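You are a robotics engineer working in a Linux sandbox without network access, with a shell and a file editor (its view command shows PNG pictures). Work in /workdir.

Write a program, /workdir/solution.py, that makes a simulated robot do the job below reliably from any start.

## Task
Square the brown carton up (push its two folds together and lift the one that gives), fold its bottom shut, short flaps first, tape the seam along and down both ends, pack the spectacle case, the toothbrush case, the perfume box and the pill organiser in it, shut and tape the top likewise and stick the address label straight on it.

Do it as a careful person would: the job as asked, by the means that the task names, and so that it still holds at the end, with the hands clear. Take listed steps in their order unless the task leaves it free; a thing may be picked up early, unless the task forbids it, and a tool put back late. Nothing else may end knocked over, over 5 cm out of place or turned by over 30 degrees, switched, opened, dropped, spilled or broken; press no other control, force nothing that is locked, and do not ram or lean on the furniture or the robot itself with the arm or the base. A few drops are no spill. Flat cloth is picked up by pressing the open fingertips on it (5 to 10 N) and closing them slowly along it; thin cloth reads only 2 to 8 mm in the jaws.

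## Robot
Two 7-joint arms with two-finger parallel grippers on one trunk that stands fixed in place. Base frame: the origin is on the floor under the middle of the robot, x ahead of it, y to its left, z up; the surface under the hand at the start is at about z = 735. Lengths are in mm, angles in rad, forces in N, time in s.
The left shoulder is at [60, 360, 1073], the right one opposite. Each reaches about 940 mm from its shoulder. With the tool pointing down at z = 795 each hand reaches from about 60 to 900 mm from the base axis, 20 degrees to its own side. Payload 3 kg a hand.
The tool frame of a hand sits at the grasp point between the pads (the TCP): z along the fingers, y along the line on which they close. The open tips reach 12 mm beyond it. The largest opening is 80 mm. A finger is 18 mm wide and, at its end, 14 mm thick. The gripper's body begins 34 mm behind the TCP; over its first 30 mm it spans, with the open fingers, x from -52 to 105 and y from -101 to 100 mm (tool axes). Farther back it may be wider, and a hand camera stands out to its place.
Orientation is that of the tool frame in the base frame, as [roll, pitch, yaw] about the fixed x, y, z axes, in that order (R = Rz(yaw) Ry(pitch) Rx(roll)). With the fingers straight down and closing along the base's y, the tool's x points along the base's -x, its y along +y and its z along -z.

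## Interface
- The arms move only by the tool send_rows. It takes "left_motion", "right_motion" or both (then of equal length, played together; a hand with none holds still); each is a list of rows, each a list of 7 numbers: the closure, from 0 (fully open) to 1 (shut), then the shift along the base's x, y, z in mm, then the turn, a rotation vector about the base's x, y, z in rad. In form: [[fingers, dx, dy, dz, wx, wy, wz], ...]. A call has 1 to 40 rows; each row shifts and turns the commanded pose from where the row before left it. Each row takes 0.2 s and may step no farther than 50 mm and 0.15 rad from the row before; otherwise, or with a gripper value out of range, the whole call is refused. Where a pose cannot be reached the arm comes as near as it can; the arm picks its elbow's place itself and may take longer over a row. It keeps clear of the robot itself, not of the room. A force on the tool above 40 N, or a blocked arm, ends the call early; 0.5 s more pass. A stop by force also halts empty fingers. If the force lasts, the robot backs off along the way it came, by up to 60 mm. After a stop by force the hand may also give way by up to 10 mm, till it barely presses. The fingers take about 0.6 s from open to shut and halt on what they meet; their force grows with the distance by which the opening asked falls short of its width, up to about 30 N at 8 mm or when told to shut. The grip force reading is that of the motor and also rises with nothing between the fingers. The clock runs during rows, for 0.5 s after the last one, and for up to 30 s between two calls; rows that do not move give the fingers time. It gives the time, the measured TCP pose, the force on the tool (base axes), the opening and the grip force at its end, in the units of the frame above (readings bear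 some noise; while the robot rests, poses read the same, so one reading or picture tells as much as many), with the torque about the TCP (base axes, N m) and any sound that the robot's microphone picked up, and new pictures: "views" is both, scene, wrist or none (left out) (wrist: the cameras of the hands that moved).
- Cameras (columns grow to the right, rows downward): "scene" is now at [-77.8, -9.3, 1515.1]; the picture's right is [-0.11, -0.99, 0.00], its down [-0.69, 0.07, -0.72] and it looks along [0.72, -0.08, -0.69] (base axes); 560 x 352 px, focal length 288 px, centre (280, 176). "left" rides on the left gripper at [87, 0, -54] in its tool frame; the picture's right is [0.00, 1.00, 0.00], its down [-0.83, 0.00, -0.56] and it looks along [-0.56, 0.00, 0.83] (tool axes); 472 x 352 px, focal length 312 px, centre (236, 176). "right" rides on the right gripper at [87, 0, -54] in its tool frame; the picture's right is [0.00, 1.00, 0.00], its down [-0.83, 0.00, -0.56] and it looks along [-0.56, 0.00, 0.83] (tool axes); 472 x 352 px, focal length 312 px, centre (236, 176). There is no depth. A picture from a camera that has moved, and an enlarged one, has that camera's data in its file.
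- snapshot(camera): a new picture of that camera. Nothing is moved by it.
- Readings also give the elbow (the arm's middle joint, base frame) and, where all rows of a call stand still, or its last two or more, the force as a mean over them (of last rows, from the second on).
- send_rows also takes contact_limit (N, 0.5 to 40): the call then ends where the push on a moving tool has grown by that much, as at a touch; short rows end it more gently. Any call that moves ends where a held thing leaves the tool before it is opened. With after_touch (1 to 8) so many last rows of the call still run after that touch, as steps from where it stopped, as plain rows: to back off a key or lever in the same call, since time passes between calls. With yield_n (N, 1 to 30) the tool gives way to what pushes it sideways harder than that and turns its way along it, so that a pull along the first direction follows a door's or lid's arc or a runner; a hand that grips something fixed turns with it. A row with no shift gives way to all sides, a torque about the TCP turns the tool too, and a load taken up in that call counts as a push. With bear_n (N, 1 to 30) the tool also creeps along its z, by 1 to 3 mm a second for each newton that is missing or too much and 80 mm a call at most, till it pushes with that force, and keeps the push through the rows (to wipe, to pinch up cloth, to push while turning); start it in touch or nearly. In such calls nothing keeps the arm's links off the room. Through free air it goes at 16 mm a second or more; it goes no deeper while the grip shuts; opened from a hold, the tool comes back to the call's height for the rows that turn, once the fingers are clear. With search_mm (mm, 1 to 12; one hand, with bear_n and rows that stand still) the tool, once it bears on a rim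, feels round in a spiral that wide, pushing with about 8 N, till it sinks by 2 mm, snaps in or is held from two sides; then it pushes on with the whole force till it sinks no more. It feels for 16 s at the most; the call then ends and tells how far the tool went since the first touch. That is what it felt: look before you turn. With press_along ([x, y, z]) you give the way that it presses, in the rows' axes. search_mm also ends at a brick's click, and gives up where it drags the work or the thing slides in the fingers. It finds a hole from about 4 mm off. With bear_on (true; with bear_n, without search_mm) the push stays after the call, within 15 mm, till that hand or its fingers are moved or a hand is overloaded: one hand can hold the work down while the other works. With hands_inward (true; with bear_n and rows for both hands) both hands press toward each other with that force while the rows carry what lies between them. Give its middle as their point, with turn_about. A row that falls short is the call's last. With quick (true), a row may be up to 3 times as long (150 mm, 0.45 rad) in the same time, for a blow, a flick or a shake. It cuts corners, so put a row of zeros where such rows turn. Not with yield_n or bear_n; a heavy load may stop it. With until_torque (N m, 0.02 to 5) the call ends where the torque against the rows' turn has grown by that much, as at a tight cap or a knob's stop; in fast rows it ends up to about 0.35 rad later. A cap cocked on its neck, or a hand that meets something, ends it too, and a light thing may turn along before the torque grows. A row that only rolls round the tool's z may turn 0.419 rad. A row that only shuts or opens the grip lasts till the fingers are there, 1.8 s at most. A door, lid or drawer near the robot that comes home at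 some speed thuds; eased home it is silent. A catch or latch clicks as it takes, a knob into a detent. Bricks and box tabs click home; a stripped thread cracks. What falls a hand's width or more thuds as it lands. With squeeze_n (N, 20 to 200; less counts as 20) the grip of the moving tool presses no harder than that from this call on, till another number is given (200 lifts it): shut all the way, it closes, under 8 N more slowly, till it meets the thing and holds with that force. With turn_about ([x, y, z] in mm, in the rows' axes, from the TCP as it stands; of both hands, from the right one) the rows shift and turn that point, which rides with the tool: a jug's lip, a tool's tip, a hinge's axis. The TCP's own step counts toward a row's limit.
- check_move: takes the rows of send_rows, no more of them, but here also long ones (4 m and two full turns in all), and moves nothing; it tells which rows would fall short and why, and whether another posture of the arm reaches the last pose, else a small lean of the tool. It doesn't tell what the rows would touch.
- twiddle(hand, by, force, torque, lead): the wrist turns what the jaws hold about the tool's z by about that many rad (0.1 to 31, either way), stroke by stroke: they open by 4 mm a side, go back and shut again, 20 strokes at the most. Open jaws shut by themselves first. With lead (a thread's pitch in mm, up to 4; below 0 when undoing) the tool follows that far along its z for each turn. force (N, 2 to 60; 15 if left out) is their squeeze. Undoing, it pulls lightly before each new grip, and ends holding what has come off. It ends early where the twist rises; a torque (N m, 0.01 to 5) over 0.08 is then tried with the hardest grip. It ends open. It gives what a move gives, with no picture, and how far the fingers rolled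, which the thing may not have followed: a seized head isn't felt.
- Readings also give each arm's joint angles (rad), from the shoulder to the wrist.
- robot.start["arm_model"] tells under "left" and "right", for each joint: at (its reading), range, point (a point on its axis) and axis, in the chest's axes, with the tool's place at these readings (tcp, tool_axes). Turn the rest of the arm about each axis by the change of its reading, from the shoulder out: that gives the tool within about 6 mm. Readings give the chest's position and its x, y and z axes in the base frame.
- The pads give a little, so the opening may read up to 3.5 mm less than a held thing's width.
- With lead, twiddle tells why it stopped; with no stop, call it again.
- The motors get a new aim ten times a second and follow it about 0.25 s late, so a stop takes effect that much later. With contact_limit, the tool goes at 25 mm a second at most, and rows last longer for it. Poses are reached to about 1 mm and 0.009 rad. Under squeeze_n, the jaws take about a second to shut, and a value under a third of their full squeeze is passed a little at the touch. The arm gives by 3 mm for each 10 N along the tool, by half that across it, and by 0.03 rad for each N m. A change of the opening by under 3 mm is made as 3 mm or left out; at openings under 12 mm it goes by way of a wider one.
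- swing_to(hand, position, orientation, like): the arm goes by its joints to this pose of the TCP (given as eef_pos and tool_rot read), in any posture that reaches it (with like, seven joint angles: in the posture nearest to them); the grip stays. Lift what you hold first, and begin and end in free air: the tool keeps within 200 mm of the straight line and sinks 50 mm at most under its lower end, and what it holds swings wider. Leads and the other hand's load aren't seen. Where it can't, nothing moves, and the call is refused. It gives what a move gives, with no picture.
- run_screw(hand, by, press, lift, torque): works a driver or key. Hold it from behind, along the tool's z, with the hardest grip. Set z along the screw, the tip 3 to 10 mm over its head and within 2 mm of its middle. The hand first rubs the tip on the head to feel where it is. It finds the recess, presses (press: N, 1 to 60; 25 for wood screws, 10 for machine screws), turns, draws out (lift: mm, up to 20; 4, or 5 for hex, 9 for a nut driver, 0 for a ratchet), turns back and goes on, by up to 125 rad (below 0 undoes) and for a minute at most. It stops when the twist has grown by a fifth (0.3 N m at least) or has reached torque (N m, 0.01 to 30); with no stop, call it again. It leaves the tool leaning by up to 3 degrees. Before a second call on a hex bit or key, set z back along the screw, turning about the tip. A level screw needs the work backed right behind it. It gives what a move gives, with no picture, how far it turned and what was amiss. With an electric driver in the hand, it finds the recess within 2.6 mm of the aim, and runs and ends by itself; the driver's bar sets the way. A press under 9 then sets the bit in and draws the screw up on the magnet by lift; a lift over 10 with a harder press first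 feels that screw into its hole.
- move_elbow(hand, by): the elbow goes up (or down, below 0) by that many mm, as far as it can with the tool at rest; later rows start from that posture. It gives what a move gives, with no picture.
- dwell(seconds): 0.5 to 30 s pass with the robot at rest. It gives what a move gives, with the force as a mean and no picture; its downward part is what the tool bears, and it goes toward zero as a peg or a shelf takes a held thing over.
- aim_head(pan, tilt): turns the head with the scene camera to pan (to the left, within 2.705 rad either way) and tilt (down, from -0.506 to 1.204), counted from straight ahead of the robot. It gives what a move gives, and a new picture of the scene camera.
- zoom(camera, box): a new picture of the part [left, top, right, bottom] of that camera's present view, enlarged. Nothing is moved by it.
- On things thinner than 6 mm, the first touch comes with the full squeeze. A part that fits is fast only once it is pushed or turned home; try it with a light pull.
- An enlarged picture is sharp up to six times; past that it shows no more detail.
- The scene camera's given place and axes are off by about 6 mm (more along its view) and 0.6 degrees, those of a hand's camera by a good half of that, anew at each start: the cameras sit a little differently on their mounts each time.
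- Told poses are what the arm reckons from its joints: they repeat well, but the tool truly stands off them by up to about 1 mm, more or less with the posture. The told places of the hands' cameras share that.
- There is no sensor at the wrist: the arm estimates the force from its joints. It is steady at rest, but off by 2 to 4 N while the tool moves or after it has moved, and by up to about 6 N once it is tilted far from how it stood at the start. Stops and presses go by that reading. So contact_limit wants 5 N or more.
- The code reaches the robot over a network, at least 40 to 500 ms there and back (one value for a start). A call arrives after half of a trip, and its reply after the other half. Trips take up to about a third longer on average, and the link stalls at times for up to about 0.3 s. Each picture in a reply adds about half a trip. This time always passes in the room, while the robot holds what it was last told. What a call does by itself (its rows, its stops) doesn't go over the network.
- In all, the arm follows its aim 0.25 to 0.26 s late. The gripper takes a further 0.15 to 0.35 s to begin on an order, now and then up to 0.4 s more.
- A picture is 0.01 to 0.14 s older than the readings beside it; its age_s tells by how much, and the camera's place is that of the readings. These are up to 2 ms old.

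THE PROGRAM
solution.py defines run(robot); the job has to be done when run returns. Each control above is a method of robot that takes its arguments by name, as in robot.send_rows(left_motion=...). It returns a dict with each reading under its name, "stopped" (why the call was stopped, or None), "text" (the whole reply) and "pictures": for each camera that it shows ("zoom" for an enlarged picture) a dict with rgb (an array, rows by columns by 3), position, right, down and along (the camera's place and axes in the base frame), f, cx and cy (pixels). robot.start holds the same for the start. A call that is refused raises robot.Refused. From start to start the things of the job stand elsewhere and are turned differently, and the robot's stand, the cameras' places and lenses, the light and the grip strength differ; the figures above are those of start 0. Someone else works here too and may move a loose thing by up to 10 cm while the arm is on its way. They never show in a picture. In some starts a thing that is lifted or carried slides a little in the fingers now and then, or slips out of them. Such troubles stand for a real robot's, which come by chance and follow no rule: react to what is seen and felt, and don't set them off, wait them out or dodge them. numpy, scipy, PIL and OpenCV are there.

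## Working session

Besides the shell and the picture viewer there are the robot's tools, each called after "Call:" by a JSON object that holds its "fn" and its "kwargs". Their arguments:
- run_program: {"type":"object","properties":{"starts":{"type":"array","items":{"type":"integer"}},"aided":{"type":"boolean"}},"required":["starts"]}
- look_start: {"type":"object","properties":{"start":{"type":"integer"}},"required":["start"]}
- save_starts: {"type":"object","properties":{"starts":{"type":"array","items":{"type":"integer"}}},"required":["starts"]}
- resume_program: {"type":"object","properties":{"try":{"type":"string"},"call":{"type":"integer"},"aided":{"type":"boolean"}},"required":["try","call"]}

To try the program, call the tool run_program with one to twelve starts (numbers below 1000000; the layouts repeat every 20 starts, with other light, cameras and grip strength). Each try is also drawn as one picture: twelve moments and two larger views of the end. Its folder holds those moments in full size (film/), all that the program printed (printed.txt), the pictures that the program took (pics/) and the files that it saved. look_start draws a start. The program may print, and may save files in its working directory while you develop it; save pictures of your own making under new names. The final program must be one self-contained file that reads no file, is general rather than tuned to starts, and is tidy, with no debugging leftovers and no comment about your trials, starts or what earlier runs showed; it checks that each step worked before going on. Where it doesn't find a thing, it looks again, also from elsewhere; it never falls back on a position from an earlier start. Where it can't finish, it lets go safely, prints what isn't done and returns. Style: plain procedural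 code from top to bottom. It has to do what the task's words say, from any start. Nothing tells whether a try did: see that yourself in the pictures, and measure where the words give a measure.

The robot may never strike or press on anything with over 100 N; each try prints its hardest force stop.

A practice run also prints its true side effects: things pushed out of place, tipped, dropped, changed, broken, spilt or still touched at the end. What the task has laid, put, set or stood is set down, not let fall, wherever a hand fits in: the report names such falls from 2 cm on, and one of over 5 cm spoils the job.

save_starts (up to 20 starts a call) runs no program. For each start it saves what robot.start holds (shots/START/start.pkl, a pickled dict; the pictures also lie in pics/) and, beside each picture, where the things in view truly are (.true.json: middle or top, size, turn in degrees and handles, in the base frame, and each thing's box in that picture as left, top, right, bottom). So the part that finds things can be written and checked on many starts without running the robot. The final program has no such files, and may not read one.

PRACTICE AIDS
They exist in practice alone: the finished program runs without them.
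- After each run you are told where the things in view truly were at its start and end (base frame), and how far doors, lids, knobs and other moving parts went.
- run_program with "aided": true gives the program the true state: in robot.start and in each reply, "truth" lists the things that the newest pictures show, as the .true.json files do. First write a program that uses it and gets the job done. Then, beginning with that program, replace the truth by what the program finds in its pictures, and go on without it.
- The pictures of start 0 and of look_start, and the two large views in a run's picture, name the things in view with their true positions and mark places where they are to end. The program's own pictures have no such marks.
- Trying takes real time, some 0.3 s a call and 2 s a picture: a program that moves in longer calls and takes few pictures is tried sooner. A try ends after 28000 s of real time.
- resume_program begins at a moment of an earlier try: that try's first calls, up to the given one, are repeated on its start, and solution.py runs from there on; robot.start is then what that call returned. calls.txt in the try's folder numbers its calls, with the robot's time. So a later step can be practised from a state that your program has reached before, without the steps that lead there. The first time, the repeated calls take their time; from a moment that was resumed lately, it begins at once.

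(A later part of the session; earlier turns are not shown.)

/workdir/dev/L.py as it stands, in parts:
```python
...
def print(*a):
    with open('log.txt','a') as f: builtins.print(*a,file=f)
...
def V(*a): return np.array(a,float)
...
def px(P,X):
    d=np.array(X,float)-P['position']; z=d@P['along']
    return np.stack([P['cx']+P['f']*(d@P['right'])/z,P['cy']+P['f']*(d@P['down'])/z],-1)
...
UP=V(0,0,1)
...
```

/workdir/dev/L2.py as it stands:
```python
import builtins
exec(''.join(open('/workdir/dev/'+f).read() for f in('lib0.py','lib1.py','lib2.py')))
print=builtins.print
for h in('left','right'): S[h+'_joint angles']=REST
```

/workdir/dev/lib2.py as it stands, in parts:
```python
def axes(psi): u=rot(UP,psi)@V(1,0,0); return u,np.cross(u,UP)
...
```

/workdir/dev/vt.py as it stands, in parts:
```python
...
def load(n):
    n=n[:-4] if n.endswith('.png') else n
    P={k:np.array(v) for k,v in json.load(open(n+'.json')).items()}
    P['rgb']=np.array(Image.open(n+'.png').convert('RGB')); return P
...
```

View /workdir/m.png

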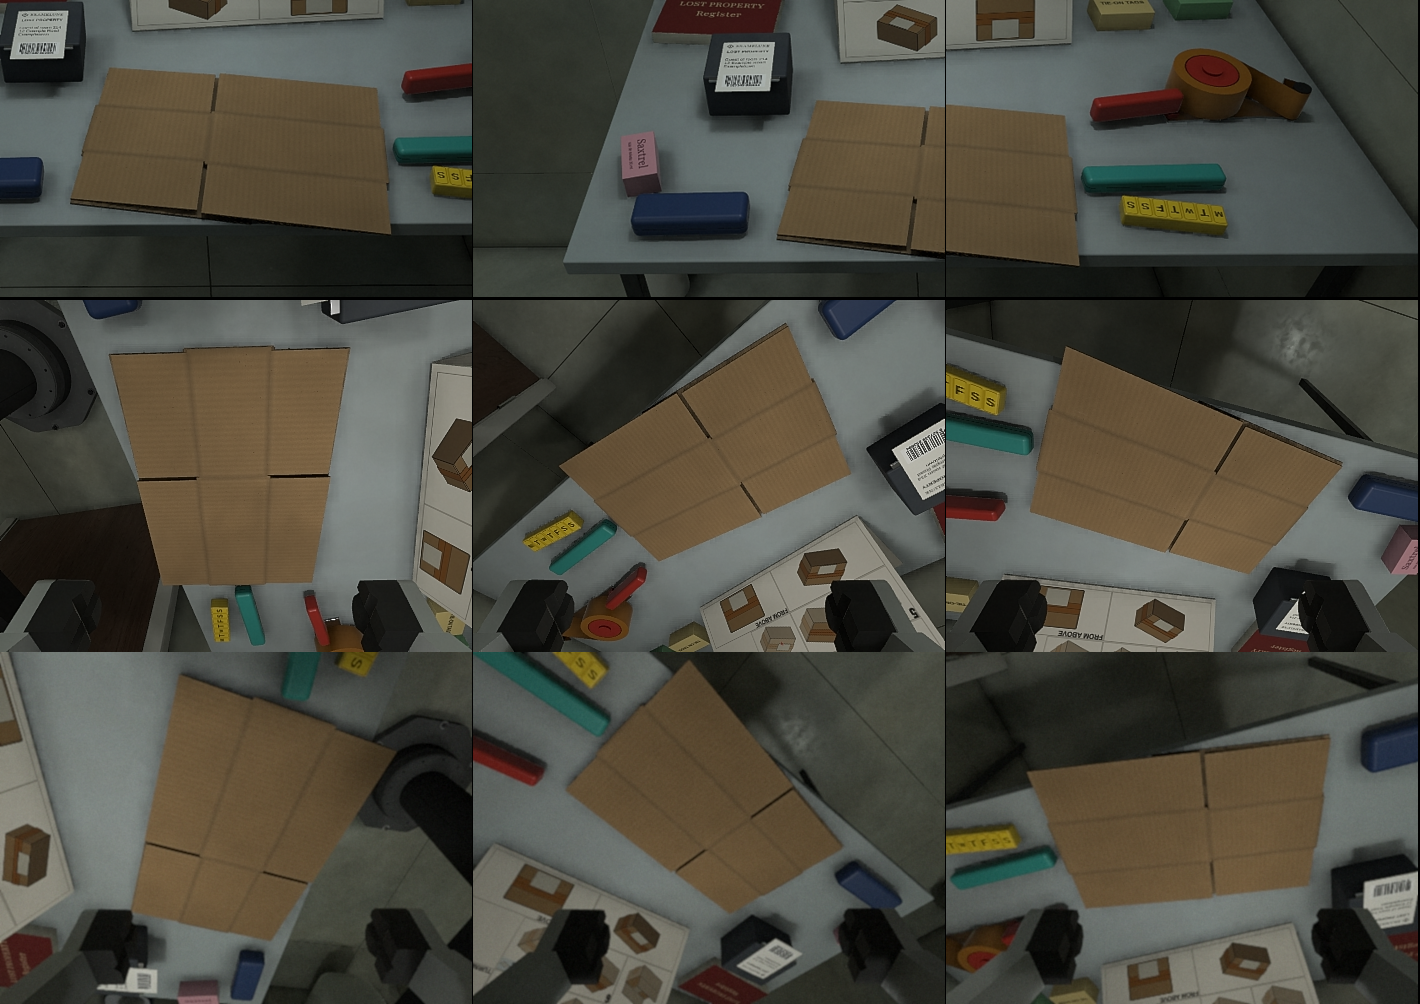

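```bash
cd /workdir; python3 - <<'E'
import pickle,glob,numpy as np
D=pickle.load(open(sorted(glob.glob('runs/*/survey.pkl'))[-1],'rb'))
for p in D['pics']: print(p['tag'],p['rgb'].shape,p['f'],p['cx'],p['cy'],p['along'],p['right'],p['position'])
for k in('brown carton','address label','label feeder','red tape gun','leaflet','brown carton back wall','brown carton left wall','brown carton back top flap','brown carton left top flap','brown carton right wall'): print(D['truth'][k])
E
```

```text
scene (352, 560, 3) 287.9 280.0 176.0 [ 7.510e-01 -1.000e-04 -6.603e-01] [-1.e-04 -1.e+00  0.e+00] [ -75.5   -0.  1518.5]
zc (352, 560, 3) 921.3 185.6 112.0 [ 0.751   0.     -0.6603] [-1.e-04 -1.e+00  0.e+00] [ -75.5   -0.  1518.5]
zl (352, 560, 3) 942.8 465.0 151.4 [ 0.751   0.     -0.6603] [-1.e-04 -1.e+00  0.e+00] [ -75.5   -0.  1518.5]
zr (352, 560, 3) 947.1 -127.9 144.7 [ 0.751   0.     -0.6603] [-1.e-04 -1.e+00  0.e+00] [ -75.5   -0.  1518.5]
left (352, 472, 3) 312.1 236.0 176.0 [-0.0984 -0.5551 -0.826 ] [ 9.845e-01 -1.750e-01  3.000e-04] [ 739.9  169.1 1113.7]
left (352, 472, 3) 312.1 236.0 176.0 [ 0.4289 -0.3649 -0.8263] [ 0.644   0.765  -0.0036] [ 468.6   71.4 1183.2]
left (352, 472, 3) 312.1 236.0 176.0 [ 0.54    0.1438 -0.8292] [-0.2628  0.9649 -0.0038] [ 411.3 -188.9 1133.4]
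right (352, 472, 3) 312.1 236.0 176.0 [-0.0986  0.5537 -0.8269] [-9.848e-01 -1.741e-01  9.000e-04] [ 740.  -396.4 1112.9]
right (352, 472, 3) 312.1 236.0 176.0 [ 0.4357  0.3562 -0.8267] [-0.6386  0.7695 -0.0049] [ 469.8 -298.9 1183.1]
right (352, 472, 3) 312.1 236.0 176.0 [ 0.5434 -0.1476 -0.8264] [ 2.611e-01  9.654e-01 -7.000e-04] [ 412.1  -40.6 1133.5]
{'name': 'brown carton', 'centre': [703.0, -30.0, 737.0], 'size': [240.0, 101.0, 4.0], 'yaw': -99.0, 'tilt': 0, 'foot_top_z': [735.0, 738.0]}
{'name': 'address label', 'centre': [848.0, 165.0, 810.0], 'size': [76.0, 114.0, 0.0], 'yaw': -89.0, 'tilt': 0, 'foot_top_z': [809.0, 811.0]}
{'name': 'label feeder', 'centre': [874.0, 165.0, 772.0], 'size': [120.0, 118.0, 75.0], 'yaw': -89.0, 'tilt': 0, 'foot_top_z': [735.0, 810.0]}
{'name': 'red tape gun', 'centre': [831.0, -518.0, 764.0], 'size': [307.0, 125.0, 58.0], 'yaw': -80.0, 'tilt': 0, 'foot_top_z': [735.0, 793.0], 'handles': [[798.0, -429.0, 764.0]]}
{'name': 'leaflet', 'centre': [1061.0, -170.0, 868.0], 'size': [420.0, 193.0, 265.0], 'yaw': -85.0, 'tilt': 0, 'foot_top_z': [735.0, 1000.0]}
{'name': 'brown carton back wall', 'centre': [678.0, -198.0, 747.0], 'moves': 'turns', 'axis': [-0.99, 0.15, 0.0], 'pivot': [660.0, -317.0, 745.0], 'now': 178.0, 'shut_open': [90.0, 0.0]}
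{'name': 'brown carton left wall', 'centre': [708.0, 4.0, 744.0], 'moves': 'turns', 'axis': [-0.99, 0.15, 0.0], 'pivot': [696.0, -80.0, 745.0], 'now': 2.0, 'shut_open': [90.0, 0.0]}
{'name': 'brown carton back top flap', 'centre': [770.0, -212.0, 747.0], 'handles': [[805.0, -218.0, 747.0]], 'moves': 'turns', 'axis': [0.15, 0.99, 0.0], 'pivot': [728.0, -206.0, 747.0], 'now': 0.0, 'shut_open': [90.0, 0.0]}
{'name': 'brown carton left top flap', 'centre': [797.0, -9.0, 744.0], 'handles': [[832.0, -14.0, 744.0]], 'moves': 'turns', 'axis': [0.15, 0.99, -0.03], 'pivot': [755.0, -3.0, 744.0], 'now': 0.0, 'shut_open': [90.0, 0.0]}
{'name': 'brown carton right wall', 'centre': [672.0, -233.0, 740.0], 'moves': 'turns', 'axis': [-0.99, 0.15, 0.0], 'pivot': [685.0, -149.0, 738.0], 'now': 2.0, 'shut_open': [90.0, 0.0]}
```

Call:
{"fn": "run_program", "kwargs": {"starts": [21,22,23,24,25,26,27,28,29,30], "aided": true}}

```text
start 21: the program ran to its end; ended at 28 s after 20 calls; force stops 0; side effects: none; picture: runs/071_start21/film.png
truly, at the start (base frame, mm): brown carton middle [689.0, 52.0, 737.0], turned -82.0 degrees; spectacle case middle [638.0, 292.0, 752.0], turned -79.0 degrees; brown carton inside top [645.0, 46.0, 823.0], turned -82.0 degrees; toothbrush case middle [706.0, -333.0, 748.0], turned -93.0 degrees; perfume box middle [745.0, 278.0, 753.0], turned 81.0 degrees; pill organiser middle [620.0, -339.0, 746.0], turned 113.0 degrees; address label middle [872.0, 321.0, 810.0], turned -108.0 degrees; brown carton back bottom flap middle [619.0, -129.0, 747.0], turned to 0.0 degrees (shut 90.0, open 0.0); brown carton left wall middle [684.0, 87.0, 744.0], turned to 2.0 degrees (shut 90.0, open 0.0); brown carton left bottom flap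 middle [595.0, 74.0, 744.0], turned to 0.0 degrees (shut 90.0, open 0.0); brown carton left top flap middle [773.0, 99.0, 744.0], turned to 0.0 degrees (shut 90.0, open 0.0); brown carton front bottom flap middle [596.0, 39.0, 737.0], turned to 0.0 degrees (shut 90.0, open 0.0); brown carton back wall middle [712.0, -116.0, 747.0], turned to 178.0 degrees (shut 90.0, open 0.0); label feeder middle [897.0, 314.0, 772.0], turned -108.0 degrees; brown carton front top flap middle [782.0, 65.0, 737.0], turned to 0.0 degrees (shut 90.0, open 0.0); brown carton back top flap middle [805.0, -103.0, 747.0], turned to 0.0 degrees (shut 90.0, open 0.0)
truly, at the end (base frame, mm): spectacle case middle [638.0, 292.0, 752.0], turned -79.0 degrees; brown carton inside top [645.0, 46.0, 823.0], turned -82.0 degrees; toothbrush case middle [706.0, -333.0, 748.0], turned -93.0 degrees; perfume box middle [745.0, 278.0, 753.0], turned 81.0 degrees; pill organiser middle [620.0, -339.0, 746.0], turned 113.0 degrees; address label middle [872.0, 321.0, 810.0], turned -108.0 degrees
truly, parts that move: brown carton back bottom flap turns from 90 (shut) to 0 (open) degrees: 0 at the start, 0 to 0 on the way, 0 at the end; brown carton left wall turns from 90 (shut) to 0 (open) degrees: 2 at the start, 2 to 2 on the way, 2 at the end; brown carton left bottom flap turns from 90 (shut) to 0 (open) degrees: 0 at the start, 0 to 0 on the way, 0 at the end; brown carton left top flap turns from 90 (shut) to 0 (open) degrees: 0 at the start, 0 to 0 on the way, 0 at the end; brown carton front bottom flap turns from 90 (shut) to 0 (open) degrees: 0 at the start, 0 to 0 on the way, 0 at the end; brown carton back wall turns from 90 (shut) to 0 (open) degrees: 178 at the start, 178 to 178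 on the way, 178 at the end; brown carton front top flap turns from 90 (shut) to 0 (open) degrees: 0 at the start, 0 to 0 on the way, 0 at the end; brown carton back top flap turns from 90 (shut) to 0 (open) degrees: 0 at the start, 0 to 0 on the way, 0 at the end

start 22: the program ran to its end; ended at 31 s after 20 calls; force stops 0; side effects: none; picture: runs/071_start22/film.png
truly, at the start (base frame, mm): brown carton middle [698.0, 14.0, 737.0], turned -77.0 degrees; spectacle case middle [678.0, 262.0, 752.0], turned -82.0 degrees; brown carton inside top [655.0, 3.0, 823.0], turned -77.0 degrees; toothbrush case middle [794.0, -379.0, 748.0], turned -77.0 degrees; perfume box middle [797.0, 283.0, 753.0], turned 127.0 degrees; pill organiser middle [706.0, -405.0, 746.0], turned 109.0 degrees; address label middle [898.0, 250.0, 810.0], turned -89.0 degrees; brown carton back bottom flap middle [646.0, -173.0, 747.0], turned to 0.0 degrees (shut 90.0, open 0.0); brown carton back wall middle [737.0, -152.0, 747.0], turned to 178.0 degrees (shut 90.0, open 0.0); brown carton left wall middle [690.0, 48.0, 744.0], turned to 2.0 degrees (shut 90.0, open 0.0); brown carton left bottom flap middle [603.0, 27.0, 744.0], turned to 0.0 degrees (shut 90.0, open 0.0); brown carton front bottom flap middle [607.0, -8.0, 737.0], turned to 0.0 degrees (shut 90.0, open 0.0); brown carton left top flap middle [778.0, 68.0, 744.0], turned to 0.0 degrees (shut 90.0, open 0.0); brown carton front top flap middle [790.0, 35.0, 737.0], turned to 0.0 degrees (shut 90.0, open 0.0); brown carton back top flap middle [829.0, -130.0, 747.0], turned to 0.0 degrees (shut 90.0, open 0.0); label feeder middle [924.0, 250.0, 772.0], turned -89.0 degrees
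truly, at the end (base frame, mm): spectacle case middle [678.0, 262.0, 752.0], turned -82.0 degrees; brown carton inside top [655.0, 3.0, 823.0], turned -77.0 degrees; toothbrush case middle [794.0, -379.0, 748.0], turned -77.0 degrees; perfume box middle [797.0, 283.0, 753.0], turned 127.0 degrees; pill organiser middle [706.0, -405.0, 746.0], turned 109.0 degrees; address label middle [898.0, 250.0, 810.0], turned -89.0 degrees
truly, parts that move: brown carton back bottom flap turns from 90 (shut) to 0 (open) degrees: 0 at the start, 0 to 0 on the way, 0 at the end; brown carton back wall turns from 90 (shut) to 0 (open) degrees: 178 at the start, 178 to 178 on the way, 178 at the end; brown carton left wall turns from 90 (shut) to 0 (open) degrees: 2 at the start, 2 to 2 on the way, 2 at the end; brown carton left bottom flap turns from 90 (shut) to 0 (open) degrees: 0 at the start, 0 to 0 on the way, 0 at the end; brown carton front bottom flap turns from 90 (shut) to 0 (open) degrees: 0 at the start, 0 to 0 on the way, 0 at the end; brown carton left top flap turns from 90 (shut) to 0 (open) degrees: 0 at the start, 0 to 0 on the way, 0 at the end; brown carton front top flap turns from 90 (shut) to 0 (open) degrees: 0 at the start, 0 to 0 on the way, 0 at the end; brown carton back top flap turns from 90 (shut) to 0 (open) degrees: 0 at the start, 0 to 0 on the way, 0 at the end

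start 23: the program ran to its end; ended at 29 s after 20 calls; force stops 0; side effects: none; picture: runs/071_start23/film.png
truly, at the start (base frame, mm): brown carton middle [737.0, 53.0, 737.0], turned -90.0 degrees; spectacle case middle [622.0, 313.0, 752.0], turned -88.0 degrees; brown carton inside top [692.0, 53.0, 823.0], turned -90.0 degrees; toothbrush case middle [692.0, -372.0, 748.0], turned -92.0 degrees; perfume box middle [723.0, 221.0, 753.0], turned -14.0 degrees; pill organiser middle [617.0, -357.0, 746.0], turned -93.0 degrees; address label middle [837.0, 313.0, 810.0], turned -90.0 degrees; brown carton back bottom flap middle [643.0, -117.0, 747.0], turned to 0.0 degrees (shut 90.0, open 0.0); brown carton back wall middle [737.0, -117.0, 747.0], turned to 178.0 degrees (shut 90.0, open 0.0); brown carton back top flap middle [831.0, -117.0, 747.0], turned to 0.0 degrees (shut 90.0, open 0.0); brown carton front bottom flap middle [643.0, 53.0, 737.0], turned to 0.0 degrees (shut 90.0, open 0.0); brown carton left bottom flap middle [647.0, 88.0, 744.0], turned to 0.0 degrees (shut 90.0, open 0.0); brown carton left wall middle [737.0, 88.0, 744.0], turned to 2.0 degrees (shut 90.0, open 0.0); brown carton front top flap middle [831.0, 53.0, 737.0], turned to 0.0 degrees (shut 90.0, open 0.0); red tape gun middle [846.0, -396.0, 764.0], turned -80.0 degrees; brown carton left top flap middle [827.0, 88.0, 744.0], turned to 0.0 degrees (shut 90.0, open 0.0)
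truly, at the end (base frame, mm): spectacle case middle [622.0, 313.0, 752.0], turned -88.0 degrees; brown carton inside top [692.0, 53.0, 823.0], turned -90.0 degrees; toothbrush case middle [692.0, -372.0, 748.0], turned -92.0 degrees; perfume box middle [723.0, 221.0, 753.0], turned -14.0 degrees; pill organiser middle [617.0, -357.0, 746.0], turned -93.0 degrees; address label middle [837.0, 313.0, 810.0], turned -90.0 degrees
truly, parts that move: brown carton back bottom flap turns from 90 (shut) to 0 (open) degrees: 0 at the start, 0 to 0 on the way, 0 at the end; brown carton back wall turns from 90 (shut) to 0 (open) degrees: 178 at the start, 178 to 178 on the way, 178 at the end; brown carton back top flap turns from 90 (shut) to 0 (open) degrees: 0 at the start, 0 to 0 on the way, 0 at the end; brown carton front bottom flap turns from 90 (shut) to 0 (open) degrees: 0 at the start, 0 to 0 on the way, 0 at the end; brown carton left bottom flap turns from 90 (shut) to 0 (open) degrees: 0 at the start, 0 to 0 on the way, 0 at the end; brown carton left wall turns from 90 (shut) to 0 (open) degrees: 2 at the start, 2 to 2 on the way, 2 at the end; brown carton front top flap turns from 90 (shut) to 0 (open) degrees: 0 at the start, 0 to 0 on the way, 0 at the end; brown carton left top flap turns from 90 (shut) to 0 (open) degrees: 0 at the start, 0 to 0 on the way, 0 at the end

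start 24: the program ran to its end; ended at 31 s after 20 calls; force stops 0; side effects: none; picture: runs/071_start24/film.png
truly, at the start (base frame, mm): brown carton middle [705.0, 61.0, 737.0], turned -91.0 degrees; spectacle case middle [610.0, 357.0, 752.0], turned -79.0 degrees; brown carton inside top [660.0, 62.0, 823.0], turned -91.0 degrees; toothbrush case middle [692.0, -372.0, 748.0], turned -92.0 degrees; perfume box middle [723.0, 288.0, 753.0], turned -150.0 degrees; pill organiser middle [628.0, -419.0, 746.0], turned -95.0 degrees; address label middle [882.0, 314.0, 810.0], turned -84.0 degrees; brown carton back bottom flap middle [607.0, -107.0, 747.0], turned to 0.0 degrees (shut 90.0, open 0.0); brown carton back wall middle [701.0, -109.0, 747.0], turned to 178.0 degrees (shut 90.0, open 0.0); brown carton back top flap middle [795.0, -111.0, 747.0], turned to 0.0 degrees (shut 90.0, open 0.0); brown carton front bottom flap middle [611.0, 63.0, 737.0], turned to 0.0 degrees (shut 90.0, open 0.0); brown carton left bottom flap middle [616.0, 98.0, 744.0], turned to 0.0 degrees (shut 90.0, open 0.0); brown carton left wall middle [706.0, 96.0, 744.0], turned to 2.0 degrees (shut 90.0, open 0.0); brown carton front top flap middle [799.0, 59.0, 737.0], turned to 0.0 degrees (shut 90.0, open 0.0); brown carton left top flap middle [796.0, 94.0, 744.0], turned to 0.0 degrees (shut 90.0, open 0.0)
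truly, at the end (base frame, mm): spectacle case middle [610.0, 357.0, 752.0], turned -79.0 degrees; brown carton inside top [660.0, 62.0, 823.0], turned -91.0 degrees; toothbrush case middle [692.0, -372.0, 748.0], turned -92.0 degrees; perfume box middle [723.0, 288.0, 753.0], turned -150.0 degrees; pill organiser middle [628.0, -419.0, 746.0], turned -95.0 degrees; address label middle [882.0, 314.0, 810.0], turned -84.0 degrees
truly, parts that move: brown carton back bottom flap turns from 90 (shut) to 0 (open) degrees: 0 at the start, 0 to 0 on the way, 0 at the end; brown carton back wall turns from 90 (shut) to 0 (open) degrees: 178 at the start, 178 to 178 on the way, 178 at the end; brown carton back top flap turns from 90 (shut) to 0 (open) degrees: 0 at the start, 0 to 0 on the way, 0 at the end; brown carton front bottom flap turns from 90 (shut) to 0 (open) degrees: 0 at the start, 0 to 0 on the way, 0 at the end; brown carton left bottom flap turns from 90 (shut) to 0 (open) degrees: 0 at the start, 0 to 0 on the way, 0 at the end; brown carton left wall turns from 90 (shut) to 0 (open) degrees: 2 at the start, 2 to 2 on the way, 2 at the end; brown carton front top flap turns from 90 (shut) to 0 (open) degrees: 0 at the start, 0 to 0 on the way, 0 at the end; brown carton left top flap turns from 90 (shut) to 0 (open) degrees: 0 at the start, 0 to 0 on the way, 0 at the end

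start 25: the program ran to its end; ended at 26 s after 20 calls; force stops 0; side effects: none; picture: runs/071_start25/film.png
truly, at the start (base frame, mm): spectacle case middle [626.0, 357.0, 752.0], turned -88.0 degrees; brown carton inside top [614.0, 57.0, 823.0], turned -89.0 degrees; toothbrush case middle [686.0, -412.0, 748.0], turned 80.0 degrees; perfume box middle [719.0, 303.0, 753.0], turned -91.0 degrees; pill organiser middle [605.0, -299.0, 746.0], turned -81.0 degrees; address label middle [820.0, 357.0, 810.0], turned -109.0 degrees; brown carton back bottom flap middle [569.0, -114.0, 747.0], turned to 0.0 degrees (shut 90.0, open 0.0); brown carton back wall middle [663.0, -111.0, 747.0], turned to 178.0 degrees (shut 90.0, open 0.0); brown carton back top flap middle [756.0, -109.0, 747.0], turned to 0.0 degrees (shut 90.0, open 0.0); brown carton front bottom flap middle [565.0, 56.0, 737.0], turned to 0.0 degrees (shut 90.0, open 0.0); red tape gun middle [865.0, -410.0, 764.0], turned -91.0 degrees; brown carton left bottom flap middle [568.0, 92.0, 744.0], turned to 0.0 degrees (shut 90.0, open 0.0); brown carton left wall middle [658.0, 93.0, 744.0], turned to 2.0 degrees (shut 90.0, open 0.0); brown carton front top flap middle [753.0, 60.0, 737.0], turned to 0.0 degrees (shut 90.0, open 0.0); brown carton left top flap middle [748.0, 95.0, 744.0], turned to 0.0 degrees (shut 90.0, open 0.0)
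truly, at the end (base frame, mm): spectacle case middle [626.0, 357.0, 752.0], turned -88.0 degrees; brown carton inside top [614.0, 57.0, 823.0], turned -89.0 degrees; toothbrush case middle [686.0, -412.0, 748.0], turned 80.0 degrees; perfume box middle [719.0, 303.0, 753.0], turned -91.0 degrees; pill organiser middle [605.0, -299.0, 746.0], turned -81.0 degrees; address label middle [820.0, 357.0, 810.0], turned -109.0 degrees
truly, parts that move: brown carton back bottom flap turns from 90 (shut) to 0 (open) degrees: 0 at the start, 0 to 0 on the way, 0 at the end; brown carton back wall turns from 90 (shut) to 0 (open) degrees: 178 at the start, 178 to 178 on the way, 178 at the end; brown carton back top flap turns from 90 (shut) to 0 (open) degrees: 0 at the start, 0 to 0 on the way, 0 at the end; brown carton front bottom flap turns from 90 (shut) to 0 (open) degrees: 0 at the start, 0 to 0 on the way, 0 at the end; brown carton left bottom flap turns from 90 (shut) to 0 (open) degrees: 0 at the start, 0 to 0 on the way, 0 at the end; brown carton left wall turns from 90 (shut) to 0 (open) degrees: 2 at the start, 2 to 2 on the way, 2 at the end; brown carton front top flap turns from 90 (shut) to 0 (open) degrees: 0 at the start, 0 to 0 on the way, 0 at the end; brown carton left top flap turns from 90 (shut) to 0 (open) degrees: 0 at the start, 0 to 0 on the way, 0 at the end

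start 26: the program ran to its end; ended at 25 s after 20 calls; force stops 0; side effects: none; picture: runs/071_start26/film.png
truly, at the start (base frame, mm): brown carton middle [702.0, -13.0, 737.0], turned -76.0 degrees; spectacle case middle [710.0, 220.0, 752.0], turned -112.0 degrees; brown carton inside top [658.0, -24.0, 823.0], turned -76.0 degrees; toothbrush case middle [742.0, -467.0, 748.0], turned -99.0 degrees; perfume box middle [781.0, 355.0, 753.0], turned -163.0 degrees; pill organiser middle [658.0, -460.0, 746.0], turned 71.0 degrees; address label middle [888.0, 249.0, 810.0], turned -80.0 degrees; brown carton back bottom flap middle [652.0, -200.0, 747.0], turned to 0.0 degrees (shut 90.0, open 0.0); brown carton front bottom flap middle [611.0, -36.0, 737.0], turned to 0.0 degrees (shut 90.0, open 0.0); brown carton back wall middle [743.0, -178.0, 747.0], turned to 178.0 degrees (shut 90.0, open 0.0); brown carton left bottom flap middle [606.0, -1.0, 744.0], turned to 0.0 degrees (shut 90.0, open 0.0); brown carton left wall middle [693.0, 21.0, 744.0], turned to 2.0 degrees (shut 90.0, open 0.0); brown carton back top flap middle [834.0, -155.0, 747.0], turned to 0.0 degrees (shut 90.0, open 0.0)
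truly, at the end (base frame, mm): spectacle case middle [710.0, 220.0, 752.0], turned -112.0 degrees; brown carton inside top [658.0, -24.0, 823.0], turned -76.0 degrees; toothbrush case middle [742.0, -467.0, 748.0], turned -99.0 degrees; perfume box middle [781.0, 355.0, 753.0], turned -163.0 degrees; pill organiser middle [658.0, -460.0, 746.0], turned 71.0 degrees; address label middle [888.0, 249.0, 810.0], turned -80.0 degrees
truly, parts that move: brown carton back bottom flap turns from 90 (shut) to 0 (open) degrees: 0 at the start, 0 to 0 on the way, 0 at the end; brown carton front bottom flap turns from 90 (shut) to 0 (open) degrees: 0 at the start, 0 to 0 on the way, 0 at the end; brown carton back wall turns from 90 (shut) to 0 (open) degrees: 178 at the start, 178 to 178 on the way, 178 at the end; brown carton left bottom flap turns from 90 (shut) to 0 (open) degrees: 0 at the start, 0 to 0 on the way, 0 at the end; brown carton left wall turns from 90 (shut) to 0 (open) degrees: 2 at the start, 2 to 2 on the way, 2 at the end; brown carton back top flap turns from 90 (shut) to 0 (open) degrees: 0 at the start, 0 to 0 on the way, 0 at the end; brown carton left top flap turns from 90 (shut) to 0 (open) degrees: 0 at the start, 0 to 0 on the way, 0 at the end; brown carton front top flap turns from 90 (shut) to 0 (open) degrees: 0 at the start, 0 to 0 on the way, 0 at the end

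start 27: the program ran to its end; ended at 27 s after 20 calls; force stops 0; side effects: none; picture: runs/071_start27/film.png
truly, at the start (base frame, mm): brown carton middle [737.0, -47.0, 737.0], turned -90.0 degrees; spectacle case middle [641.0, 293.0, 752.0], turned -9.0 degrees; brown carton inside top [692.0, -47.0, 823.0], turned -90.0 degrees; toothbrush case middle [705.0, -534.0, 748.0], turned -80.0 degrees; perfume box middle [734.0, 127.0, 753.0], turned 114.0 degrees; pill organiser middle [622.0, -515.0, 746.0], turned -107.0 degrees; address label middle [837.0, 213.0, 810.0], turned -90.0 degrees; brown carton back bottom flap middle [643.0, -217.0, 747.0], turned to 0.0 degrees (shut 90.0, open 0.0); brown carton back wall middle [737.0, -217.0, 747.0], turned to 178.0 degrees (shut 90.0, open 0.0); brown carton back top flap middle [831.0, -217.0, 747.0], turned to 0.0 degrees (shut 90.0, open 0.0); brown carton front bottom flap middle [643.0, -47.0, 737.0], turned to 0.0 degrees (shut 90.0, open 0.0); brown carton left bottom flap middle [647.0, -12.0, 744.0], turned to 0.0 degrees (shut 90.0, open 0.0); label feeder middle [863.0, 213.0, 772.0], turned -90.0 degrees; brown carton left wall middle [737.0, -12.0, 744.0], turned to 2.0 degrees (shut 90.0, open 0.0); brown carton front top flap middle [831.0, -47.0, 737.0], turned to 0.0 degrees (shut 90.0, open 0.0); brown carton left top flap middle [827.0, -12.0, 744.0], turned to 0.0 degrees (shut 90.0, open 0.0)
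truly, at the end (base frame, mm): spectacle case middle [641.0, 293.0, 752.0], turned -9.0 degrees; brown carton inside top [692.0, -47.0, 823.0], turned -90.0 degrees; toothbrush case middle [705.0, -534.0, 748.0], turned -80.0 degrees; perfume box middle [734.0, 127.0, 753.0], turned 114.0 degrees; pill organiser middle [622.0, -515.0, 746.0], turned -107.0 degrees; address label middle [837.0, 213.0, 810.0], turned -90.0 degrees
truly, parts that move: brown carton back bottom flap turns from 90 (shut) to 0 (open) degrees: 0 at the start, 0 to 0 on the way, 0 at the end; brown carton back wall turns from 90 (shut) to 0 (open) degrees: 178 at the start, 178 to 178 on the way, 178 at the end; brown carton back top flap turns from 90 (shut) to 0 (open) degrees: 0 at the start, 0 to 0 on the way, 0 at the end; brown carton front bottom flap turns from 90 (shut) to 0 (open) degrees: 0 at the start, 0 to 0 on the way, 0 at the end; brown carton left bottom flap turns from 90 (shut) to 0 (open) degrees: 0 at the start, 0 to 0 on the way, 0 at the end; brown carton left wall turns from 90 (shut) to 0 (open) degrees: 2 at the start, 2 to 2 on the way, 2 at the end; brown carton front top flap turns from 90 (shut) to 0 (open) degrees: 0 at the start, 0 to 0 on the way, 0 at the end; brown carton left top flap turns from 90 (shut) to 0 (open) degrees: 0 at the start, 0 to 0 on the way, 0 at the end

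start 28: the program ran to its end; ended at 26 s after 20 calls; force stops 0; side effects: none; picture: runs/071_start28/film.png
truly, at the start (base frame, mm): brown carton middle [750.0, -22.0, 737.0], turned -89.0 degrees; spectacle case middle [754.0, 335.0, 752.0], turned -20.0 degrees; brown carton inside top [706.0, -23.0, 823.0], turned -89.0 degrees; toothbrush case middle [756.0, -414.0, 748.0], turned -89.0 degrees; perfume box middle [745.0, 177.0, 753.0], turned -102.0 degrees; pill organiser middle [652.0, -378.0, 746.0], turned -102.0 degrees; address label middle [908.0, 299.0, 810.0], turned -73.0 degrees; brown carton back bottom flap middle [660.0, -194.0, 747.0], turned to 0.0 degrees (shut 90.0, open 0.0); brown carton back wall middle [754.0, -191.0, 747.0], turned to 178.0 degrees (shut 90.0, open 0.0); brown carton left bottom flap middle [659.0, 11.0, 744.0], turned to 0.0 degrees (shut 90.0, open 0.0); brown carton front bottom flap middle [656.0, -24.0, 737.0], turned to 0.0 degrees (shut 90.0, open 0.0); brown carton back top flap middle [848.0, -189.0, 747.0], turned to 0.0 degrees (shut 90.0, open 0.0); brown carton left wall middle [749.0, 13.0, 744.0], turned to 2.0 degrees (shut 90.0, open 0.0)
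truly, at the end (base frame, mm): spectacle case middle [754.0, 335.0, 752.0], turned -20.0 degrees; brown carton inside top [706.0, -23.0, 823.0], turned -89.0 degrees; toothbrush case middle [756.0, -414.0, 748.0], turned -89.0 degrees; perfume box middle [745.0, 177.0, 753.0], turned -102.0 degrees; pill organiser middle [652.0, -378.0, 746.0], turned -102.0 degrees; address label middle [908.0, 299.0, 810.0], turned -73.0 degrees
truly, parts that move: brown carton back bottom flap turns from 90 (shut) to 0 (open) degrees: 0 at the start, 0 to 0 on the way, 0 at the end; brown carton back wall turns from 90 (shut) to 0 (open) degrees: 178 at the start, 178 to 178 on the way, 178 at the end; brown carton left bottom flap turns from 90 (shut) to 0 (open) degrees: 0 at the start, 0 to 0 on the way, 0 at the end; brown carton front bottom flap turns from 90 (shut) to 0 (open) degrees: 0 at the start, 0 to 0 on the way, 0 at the end; brown carton back top flap turns from 90 (shut) to 0 (open) degrees: 0 at the start, 0 to 0 on the way, 0 at the end; brown carton left wall turns from 90 (shut) to 0 (open) degrees: 2 at the start, 2 to 2 on the way, 2 at the end; brown carton left top flap turns from 90 (shut) to 0 (open) degrees: 0 at the start, 0 to 0 on the way, 0 at the end; brown carton front top flap turns from 90 (shut) to 0 (open) degrees: 0 at the start, 0 to 0 on the way, 0 at the end

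start 29: the program ran to its end; ended at 25 s after 20 calls; force stops 0; side effects: none; picture: runs/071_start29/film.png
truly, at the start (base frame, mm): brown carton middle [737.0, 53.0, 737.0], turned -90.0 degrees; spectacle case middle [595.0, 297.0, 752.0], turned -89.0 degrees; brown carton inside top [692.0, 53.0, 823.0], turned -90.0 degrees; toothbrush case middle [692.0, -372.0, 748.0], turned -92.0 degrees; perfume box middle [735.0, 301.0, 753.0], turned 102.0 degrees; pill organiser middle [617.0, -357.0, 746.0], turned -93.0 degrees; address label middle [837.0, 313.0, 810.0], turned -90.0 degrees; brown carton right bottom flap middle [647.0, -152.0, 740.0], turned to -0.0 degrees (shut 90.0, open 0.0); brown carton back bottom flap middle [643.0, -117.0, 747.0], turned to 0.0 degrees (shut 90.0, open 0.0); brown carton back wall middle [737.0, -117.0, 747.0], turned to 178.0 degrees (shut 90.0, open 0.0); brown carton back top flap middle [831.0, -117.0, 747.0], turned to 0.0 degrees (shut 90.0, open 0.0); brown carton left bottom flap middle [647.0, 88.0, 744.0], turned to 0.0 degrees (shut 90.0, open 0.0); brown carton front bottom flap middle [643.0, 53.0, 737.0], turned to 0.0 degrees (shut 90.0, open 0.0); red tape gun middle [846.0, -396.0, 764.0], turned -80.0 degrees; brown carton left wall middle [737.0, 88.0, 744.0], turned to 2.0 degrees (shut 90.0, open 0.0); label feeder middle [863.0, 313.0, 772.0], turned -90.0 degrees
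truly, at the end (base frame, mm): spectacle case middle [595.0, 297.0, 752.0], turned -89.0 degrees; brown carton inside top [692.0, 53.0, 823.0], turned -90.0 degrees; toothbrush case middle [692.0, -372.0, 748.0], turned -92.0 degrees; perfume box middle [735.0, 301.0, 753.0], turned 102.0 degrees; pill organiser middle [617.0, -357.0, 746.0], turned -93.0 degrees; address label middle [837.0, 313.0, 810.0], turned -90.0 degrees
truly, parts that move: brown carton right bottom flap turns from 90 (shut) to 0 (open) degrees: -0 at the start, -0 to -0 on the way, -0 at the end; brown carton back bottom flap turns from 90 (shut) to 0 (open) degrees: 0 at the start, 0 to 0 on the way, 0 at the end; brown carton back wall turns from 90 (shut) to 0 (open) degrees: 178 at the start, 178 to 178 on the way, 178 at the end; brown carton back top flap turns from 90 (shut) to 0 (open) degrees: 0 at the start, 0 to 0 on the way, 0 at the end; brown carton left bottom flap turns from 90 (shut) to 0 (open) degrees: 0 at the start, 0 to 0 on the way, 0 at the end; brown carton front bottom flap turns from 90 (shut) to 0 (open) degrees: 0 at the start, 0 to 0 on the way, 0 at the end; brown carton left wall turns from 90 (shut) to 0 (open) degrees: 2 at the start, 2 to 2 on the way, 2 at the end; brown carton front top flap turns from 90 (shut) to 0 (open) degrees: 0 at the start, 0 to 0 on the way, 0 at the end

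start 30: the program ran to its end; ended at 31 s after 20 calls; force stops 0; side effects: none; picture: runs/071_start30/film.png
truly, at the start (base frame, mm): brown carton middle [691.0, -17.0, 737.0], turned -85.0 degrees; spectacle case middle [685.0, 354.0, 752.0], turned 160.0 degrees; brown carton inside top [647.0, -21.0, 823.0], turned -85.0 degrees; toothbrush case middle [740.0, -427.0, 748.0], turned -84.0 degrees; perfume box middle [740.0, 189.0, 753.0], turned 49.0 degrees; pill organiser middle [671.0, -442.0, 746.0], turned -92.0 degrees; address label middle [901.0, 306.0, 810.0], turned -96.0 degrees; brown carton back bottom flap middle [611.0, -194.0, 747.0], turned to 0.0 degrees (shut 90.0, open 0.0); brown carton back wall middle [705.0, -187.0, 747.0], turned to 178.0 degrees (shut 90.0, open 0.0); brown carton back top flap middle [798.0, -179.0, 747.0], turned to 0.0 degrees (shut 90.0, open 0.0); brown carton front bottom flap middle [597.0, -25.0, 737.0], turned to 0.0 degrees (shut 90.0, open 0.0); brown carton left bottom flap middle [598.0, 10.0, 744.0], turned to 0.0 degrees (shut 90.0, open 0.0); brown carton left wall middle [688.0, 18.0, 744.0], turned to 2.0 degrees (shut 90.0, open 0.0); brown carton front top flap middle [784.0, -10.0, 737.0], turned to 0.0 degrees (shut 90.0, open 0.0); red tape gun middle [880.0, -468.0, 764.0], turned -97.0 degrees; brown carton left top flap middle [778.0, 25.0, 744.0], turned to 0.0 degrees (shut 90.0, open 0.0)
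truly, at the end (base frame, mm): spectacle case middle [685.0, 354.0, 752.0], turned 160.0 degrees; brown carton inside top [647.0, -21.0, 823.0], turned -85.0 degrees; toothbrush case middle [740.0, -427.0, 748.0], turned -84.0 degrees; perfume box middle [740.0, 189.0, 753.0], turned 49.0 degrees; pill organiser middle [671.0, -442.0, 746.0], turned -92.0 degrees; address label middle [901.0, 306.0, 810.0], turned -96.0 degrees
truly, parts that move: brown carton back bottom flap turns from 90 (shut) to 0 (open) degrees: 0 at the start, 0 to 0 on the way, 0 at the end; brown carton back wall turns from 90 (shut) to 0 (open) degrees: 178 at the start, 178 to 178 on the way, 178 at the end; brown carton back top flap turns from 90 (shut) to 0 (open) degrees: 0 at the start, 0 to 0 on the way, 0 at the end; brown carton front bottom flap turns from 90 (shut) to 0 (open) degrees: 0 at the start, 0 to 0 on the way, 0 at the end; brown carton left bottom flap turns from 90 (shut) to 0 (open) degrees: 0 at the start, 0 to 0 on the way, 0 at the end; brown carton left wall turns from 90 (shut) to 0 (open) degrees: 2 at the start, 2 to 2 on the way, 2 at the end; brown carton front top flap turns from 90 (shut) to 0 (open) degrees: 0 at the start, 0 to 0 on the way, 0 at the end; brown carton left top flap turns from 90 (shut) to 0 (open) degrees: 0 at the start, 0 to 0 on the way, 0 at the end
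```

```bash
cd /workdir; python3 - <<'E'
import pickle,glob,numpy as np
from PIL import Image
F=sorted(glob.glob('runs/07[01]*/survey.pkl'))
m=Image.new('RGB',(1440,880))
for i,f in enumerate(F):
    P=pickle.load(open(f,'rb'))['pics']
    m.paste(Image.fromarray(P[0]['rgb']).crop((130,60,490,280)),(360*(i%4),220*(i//4)))
P=[pickle.load(open(f,'rb'))['pics'] for f in F]
for j,(i,k) in enumerate([(1,6),(4,9),(7,5),(9,8)]): m.paste(Image.fromarray(P[i][k]['rgb']).resize((295,220)),(360*j,660))
m.save('m.png')
E
```

```text
(no output)
```

View /workdir/m.png

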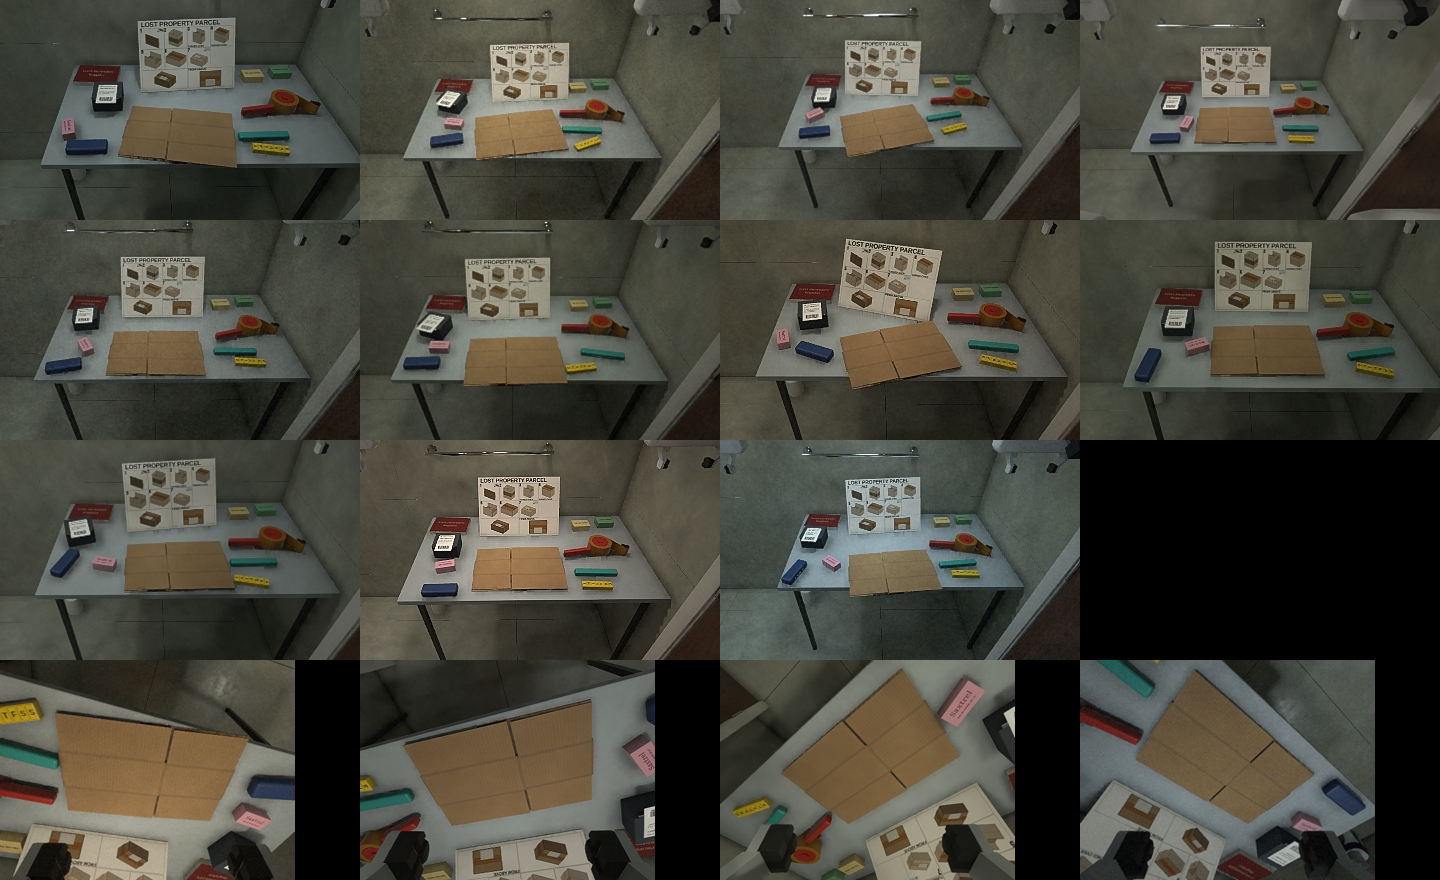

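```bash
cd /workdir; cat > /tmp/col.py <<'E'
import pickle,glob,numpy as np,cv2
exec(open('/workdir/dev/L2.py').read())
np.set_printoptions(precision=2,suppress=True,linewidth=200)
F=sorted(glob.glob('runs/07[01]*/survey.pkl')); R={}
def samp(p,X):
    uv=px(p,X); H,W=p['rgb'].shape[:2]; ok=(uv[:,0]>1)&(uv[:,0]<W-2)&(uv[:,1]>1)&(uv[:,1]<(H-2 if p['tag'][0]=='z' else 240))
    return p['rgb'][uv[ok,1].astype(int),uv[ok,0].astype(int)].astype(float)
for f in F:
    D=pickle.load(open(f,'rb')); T=D['truth']; t=T['brown carton'] if 'brown carton' in T else None
    if t is None: continue
    u,w=axes(t['yaw']); c=V(*t['centre'][:2],735)+85*u
    g=np.mgrid[-1:1:30j,-1:1:30j].reshape(2,-1).T
    ring=c+g[:,:1]*u*380+g[:,1:]*w*130; ring=ring[abs(g[:,0])>.62]
    for cam in('z','l','r'):
        P=[p for p in D['pics'][1:] if p['tag'][0]==cam]
        tab=np.median(np.vstack([samp(p,ring) for p in P]),0); R.setdefault('table',[]).append(np.r_[np.log(tab[[0,2]]/tab[1]),tab[1]])
        for n,X in [('carton',c+UP*10+g[:,:1]*u*150+g[:,1:]*w*100)]+[(n,V(*T[n]['centre'][:2],T[n]['foot_top_z'][1])+g[:,:1]*axes(T[n]['yaw'])[0]*T[n]['size'][0]*.4+g[:,1:]*axes(T[n]['yaw'])[1]*T[n]['size'][1]*.4) for n in T if n in('spectacle case','toothbrush case','perfume box','pill organiser','address label','pack of tie-on tags')]+[('handle',V(*T['red tape gun']['handles'][0])+UP*15+g[:,:1]*axes(T['red tape gun']['yaw'])[0]*40+g[:,1:]*axes(T['red tape gun']['yaw'])[1]*8)]:
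            s=np.vstack([samp(p,X) for p in P])/tab
            if len(s)<300: continue
            l=np.log((s[:,[0,2]]+.05)/(s[:,1:2]+.05))
            if n not in('address label',): k=np.linalg.norm(l,axis=1); k=k>=np.percentile(k,40); l=l[k]; s=s[k]
            R.setdefault(n,[]).append(np.r_[np.median(l,0),np.median(s.max(1))])
for n,v in R.items(): v=np.array(v); print(n,len(v),'med',np.median(v,0),'lo',np.percentile(v,4,axis=0),'hi',np.percentile(v,96,axis=0))
for n in T:
    if 'size' in T[n]: print(n,T[n]['size'],T[n]['centre'],T[n]['yaw'])
for f in F:
    T=pickle.load(open(f,'rb'))['truth']; print(f[5:17],[ (T[n]['size']) for n in('spectacle case','toothbrush case','perfume box','pill organiser')]==[[145,52,34],[185,32,26],[85,45,36],[125,34,22]],T['red tape gun']['handles'],T['red tape gun']['yaw'],'leaflet' in T and (T['leaflet']['centre'],T['leaflet']['yaw']))
E
python3 /tmp/col.py
```

```text
table 33 med [-0.03 -0.09 99.  ] lo [-0.13 -0.16 84.92] hi [  0.02   0.   123.24]
carton 33 med [ 0.26 -0.3   1.18] lo [ 0.21 -0.34  1.09] hi [ 0.3  -0.25  1.31]
spectacle case 22 med [-0.22  0.45  0.81] lo [-0.3   0.38  0.64] hi [-0.15  0.51  0.94]
toothbrush case 31 med [-0.86 -0.02  0.94] lo [-0.92 -0.06  0.86] hi [-0.79  0.03  1.08]
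perfume box 24 med [0.34 0.11 1.65] lo [0.29 0.08 1.47] hi [0.38 0.17 1.95]
pill organiser 29 med [ 0.2  -1.4   1.44] lo [ 0.15 -1.53  1.28] hi [ 0.25 -1.28  1.59]
address label 12 med [0.05 0.01 1.95] lo [ 0.01 -0.02  1.78] hi [0.09 0.07 2.17]
handle 29 med [ 1.13 -0.12  1.11] lo [ 0.99 -0.18  0.93] hi [ 1.21 -0.04  1.28]
pack of tie-on tags 4 med [ 0.13 -0.38  1.32] lo [ 0.11 -0.4   1.24] hi [ 0.16 -0.32  1.49]
brown carton [240.0, 101.0, 4.0] [691.0, -17.0, 737.0] -85.0
spectacle case [145.0, 52.0, 34.0] [685.0, 354.0, 752.0] 160.0Traceback (most recent call last):
  File "/tmp/col.py", line 25, in <module>
    if 'size' in T[n]: print(n,T[n]['size'],T[n]['centre'],T[n]['yaw'])
                                            ~~~~^^^^^^^^^^
KeyError: 'centre'
```

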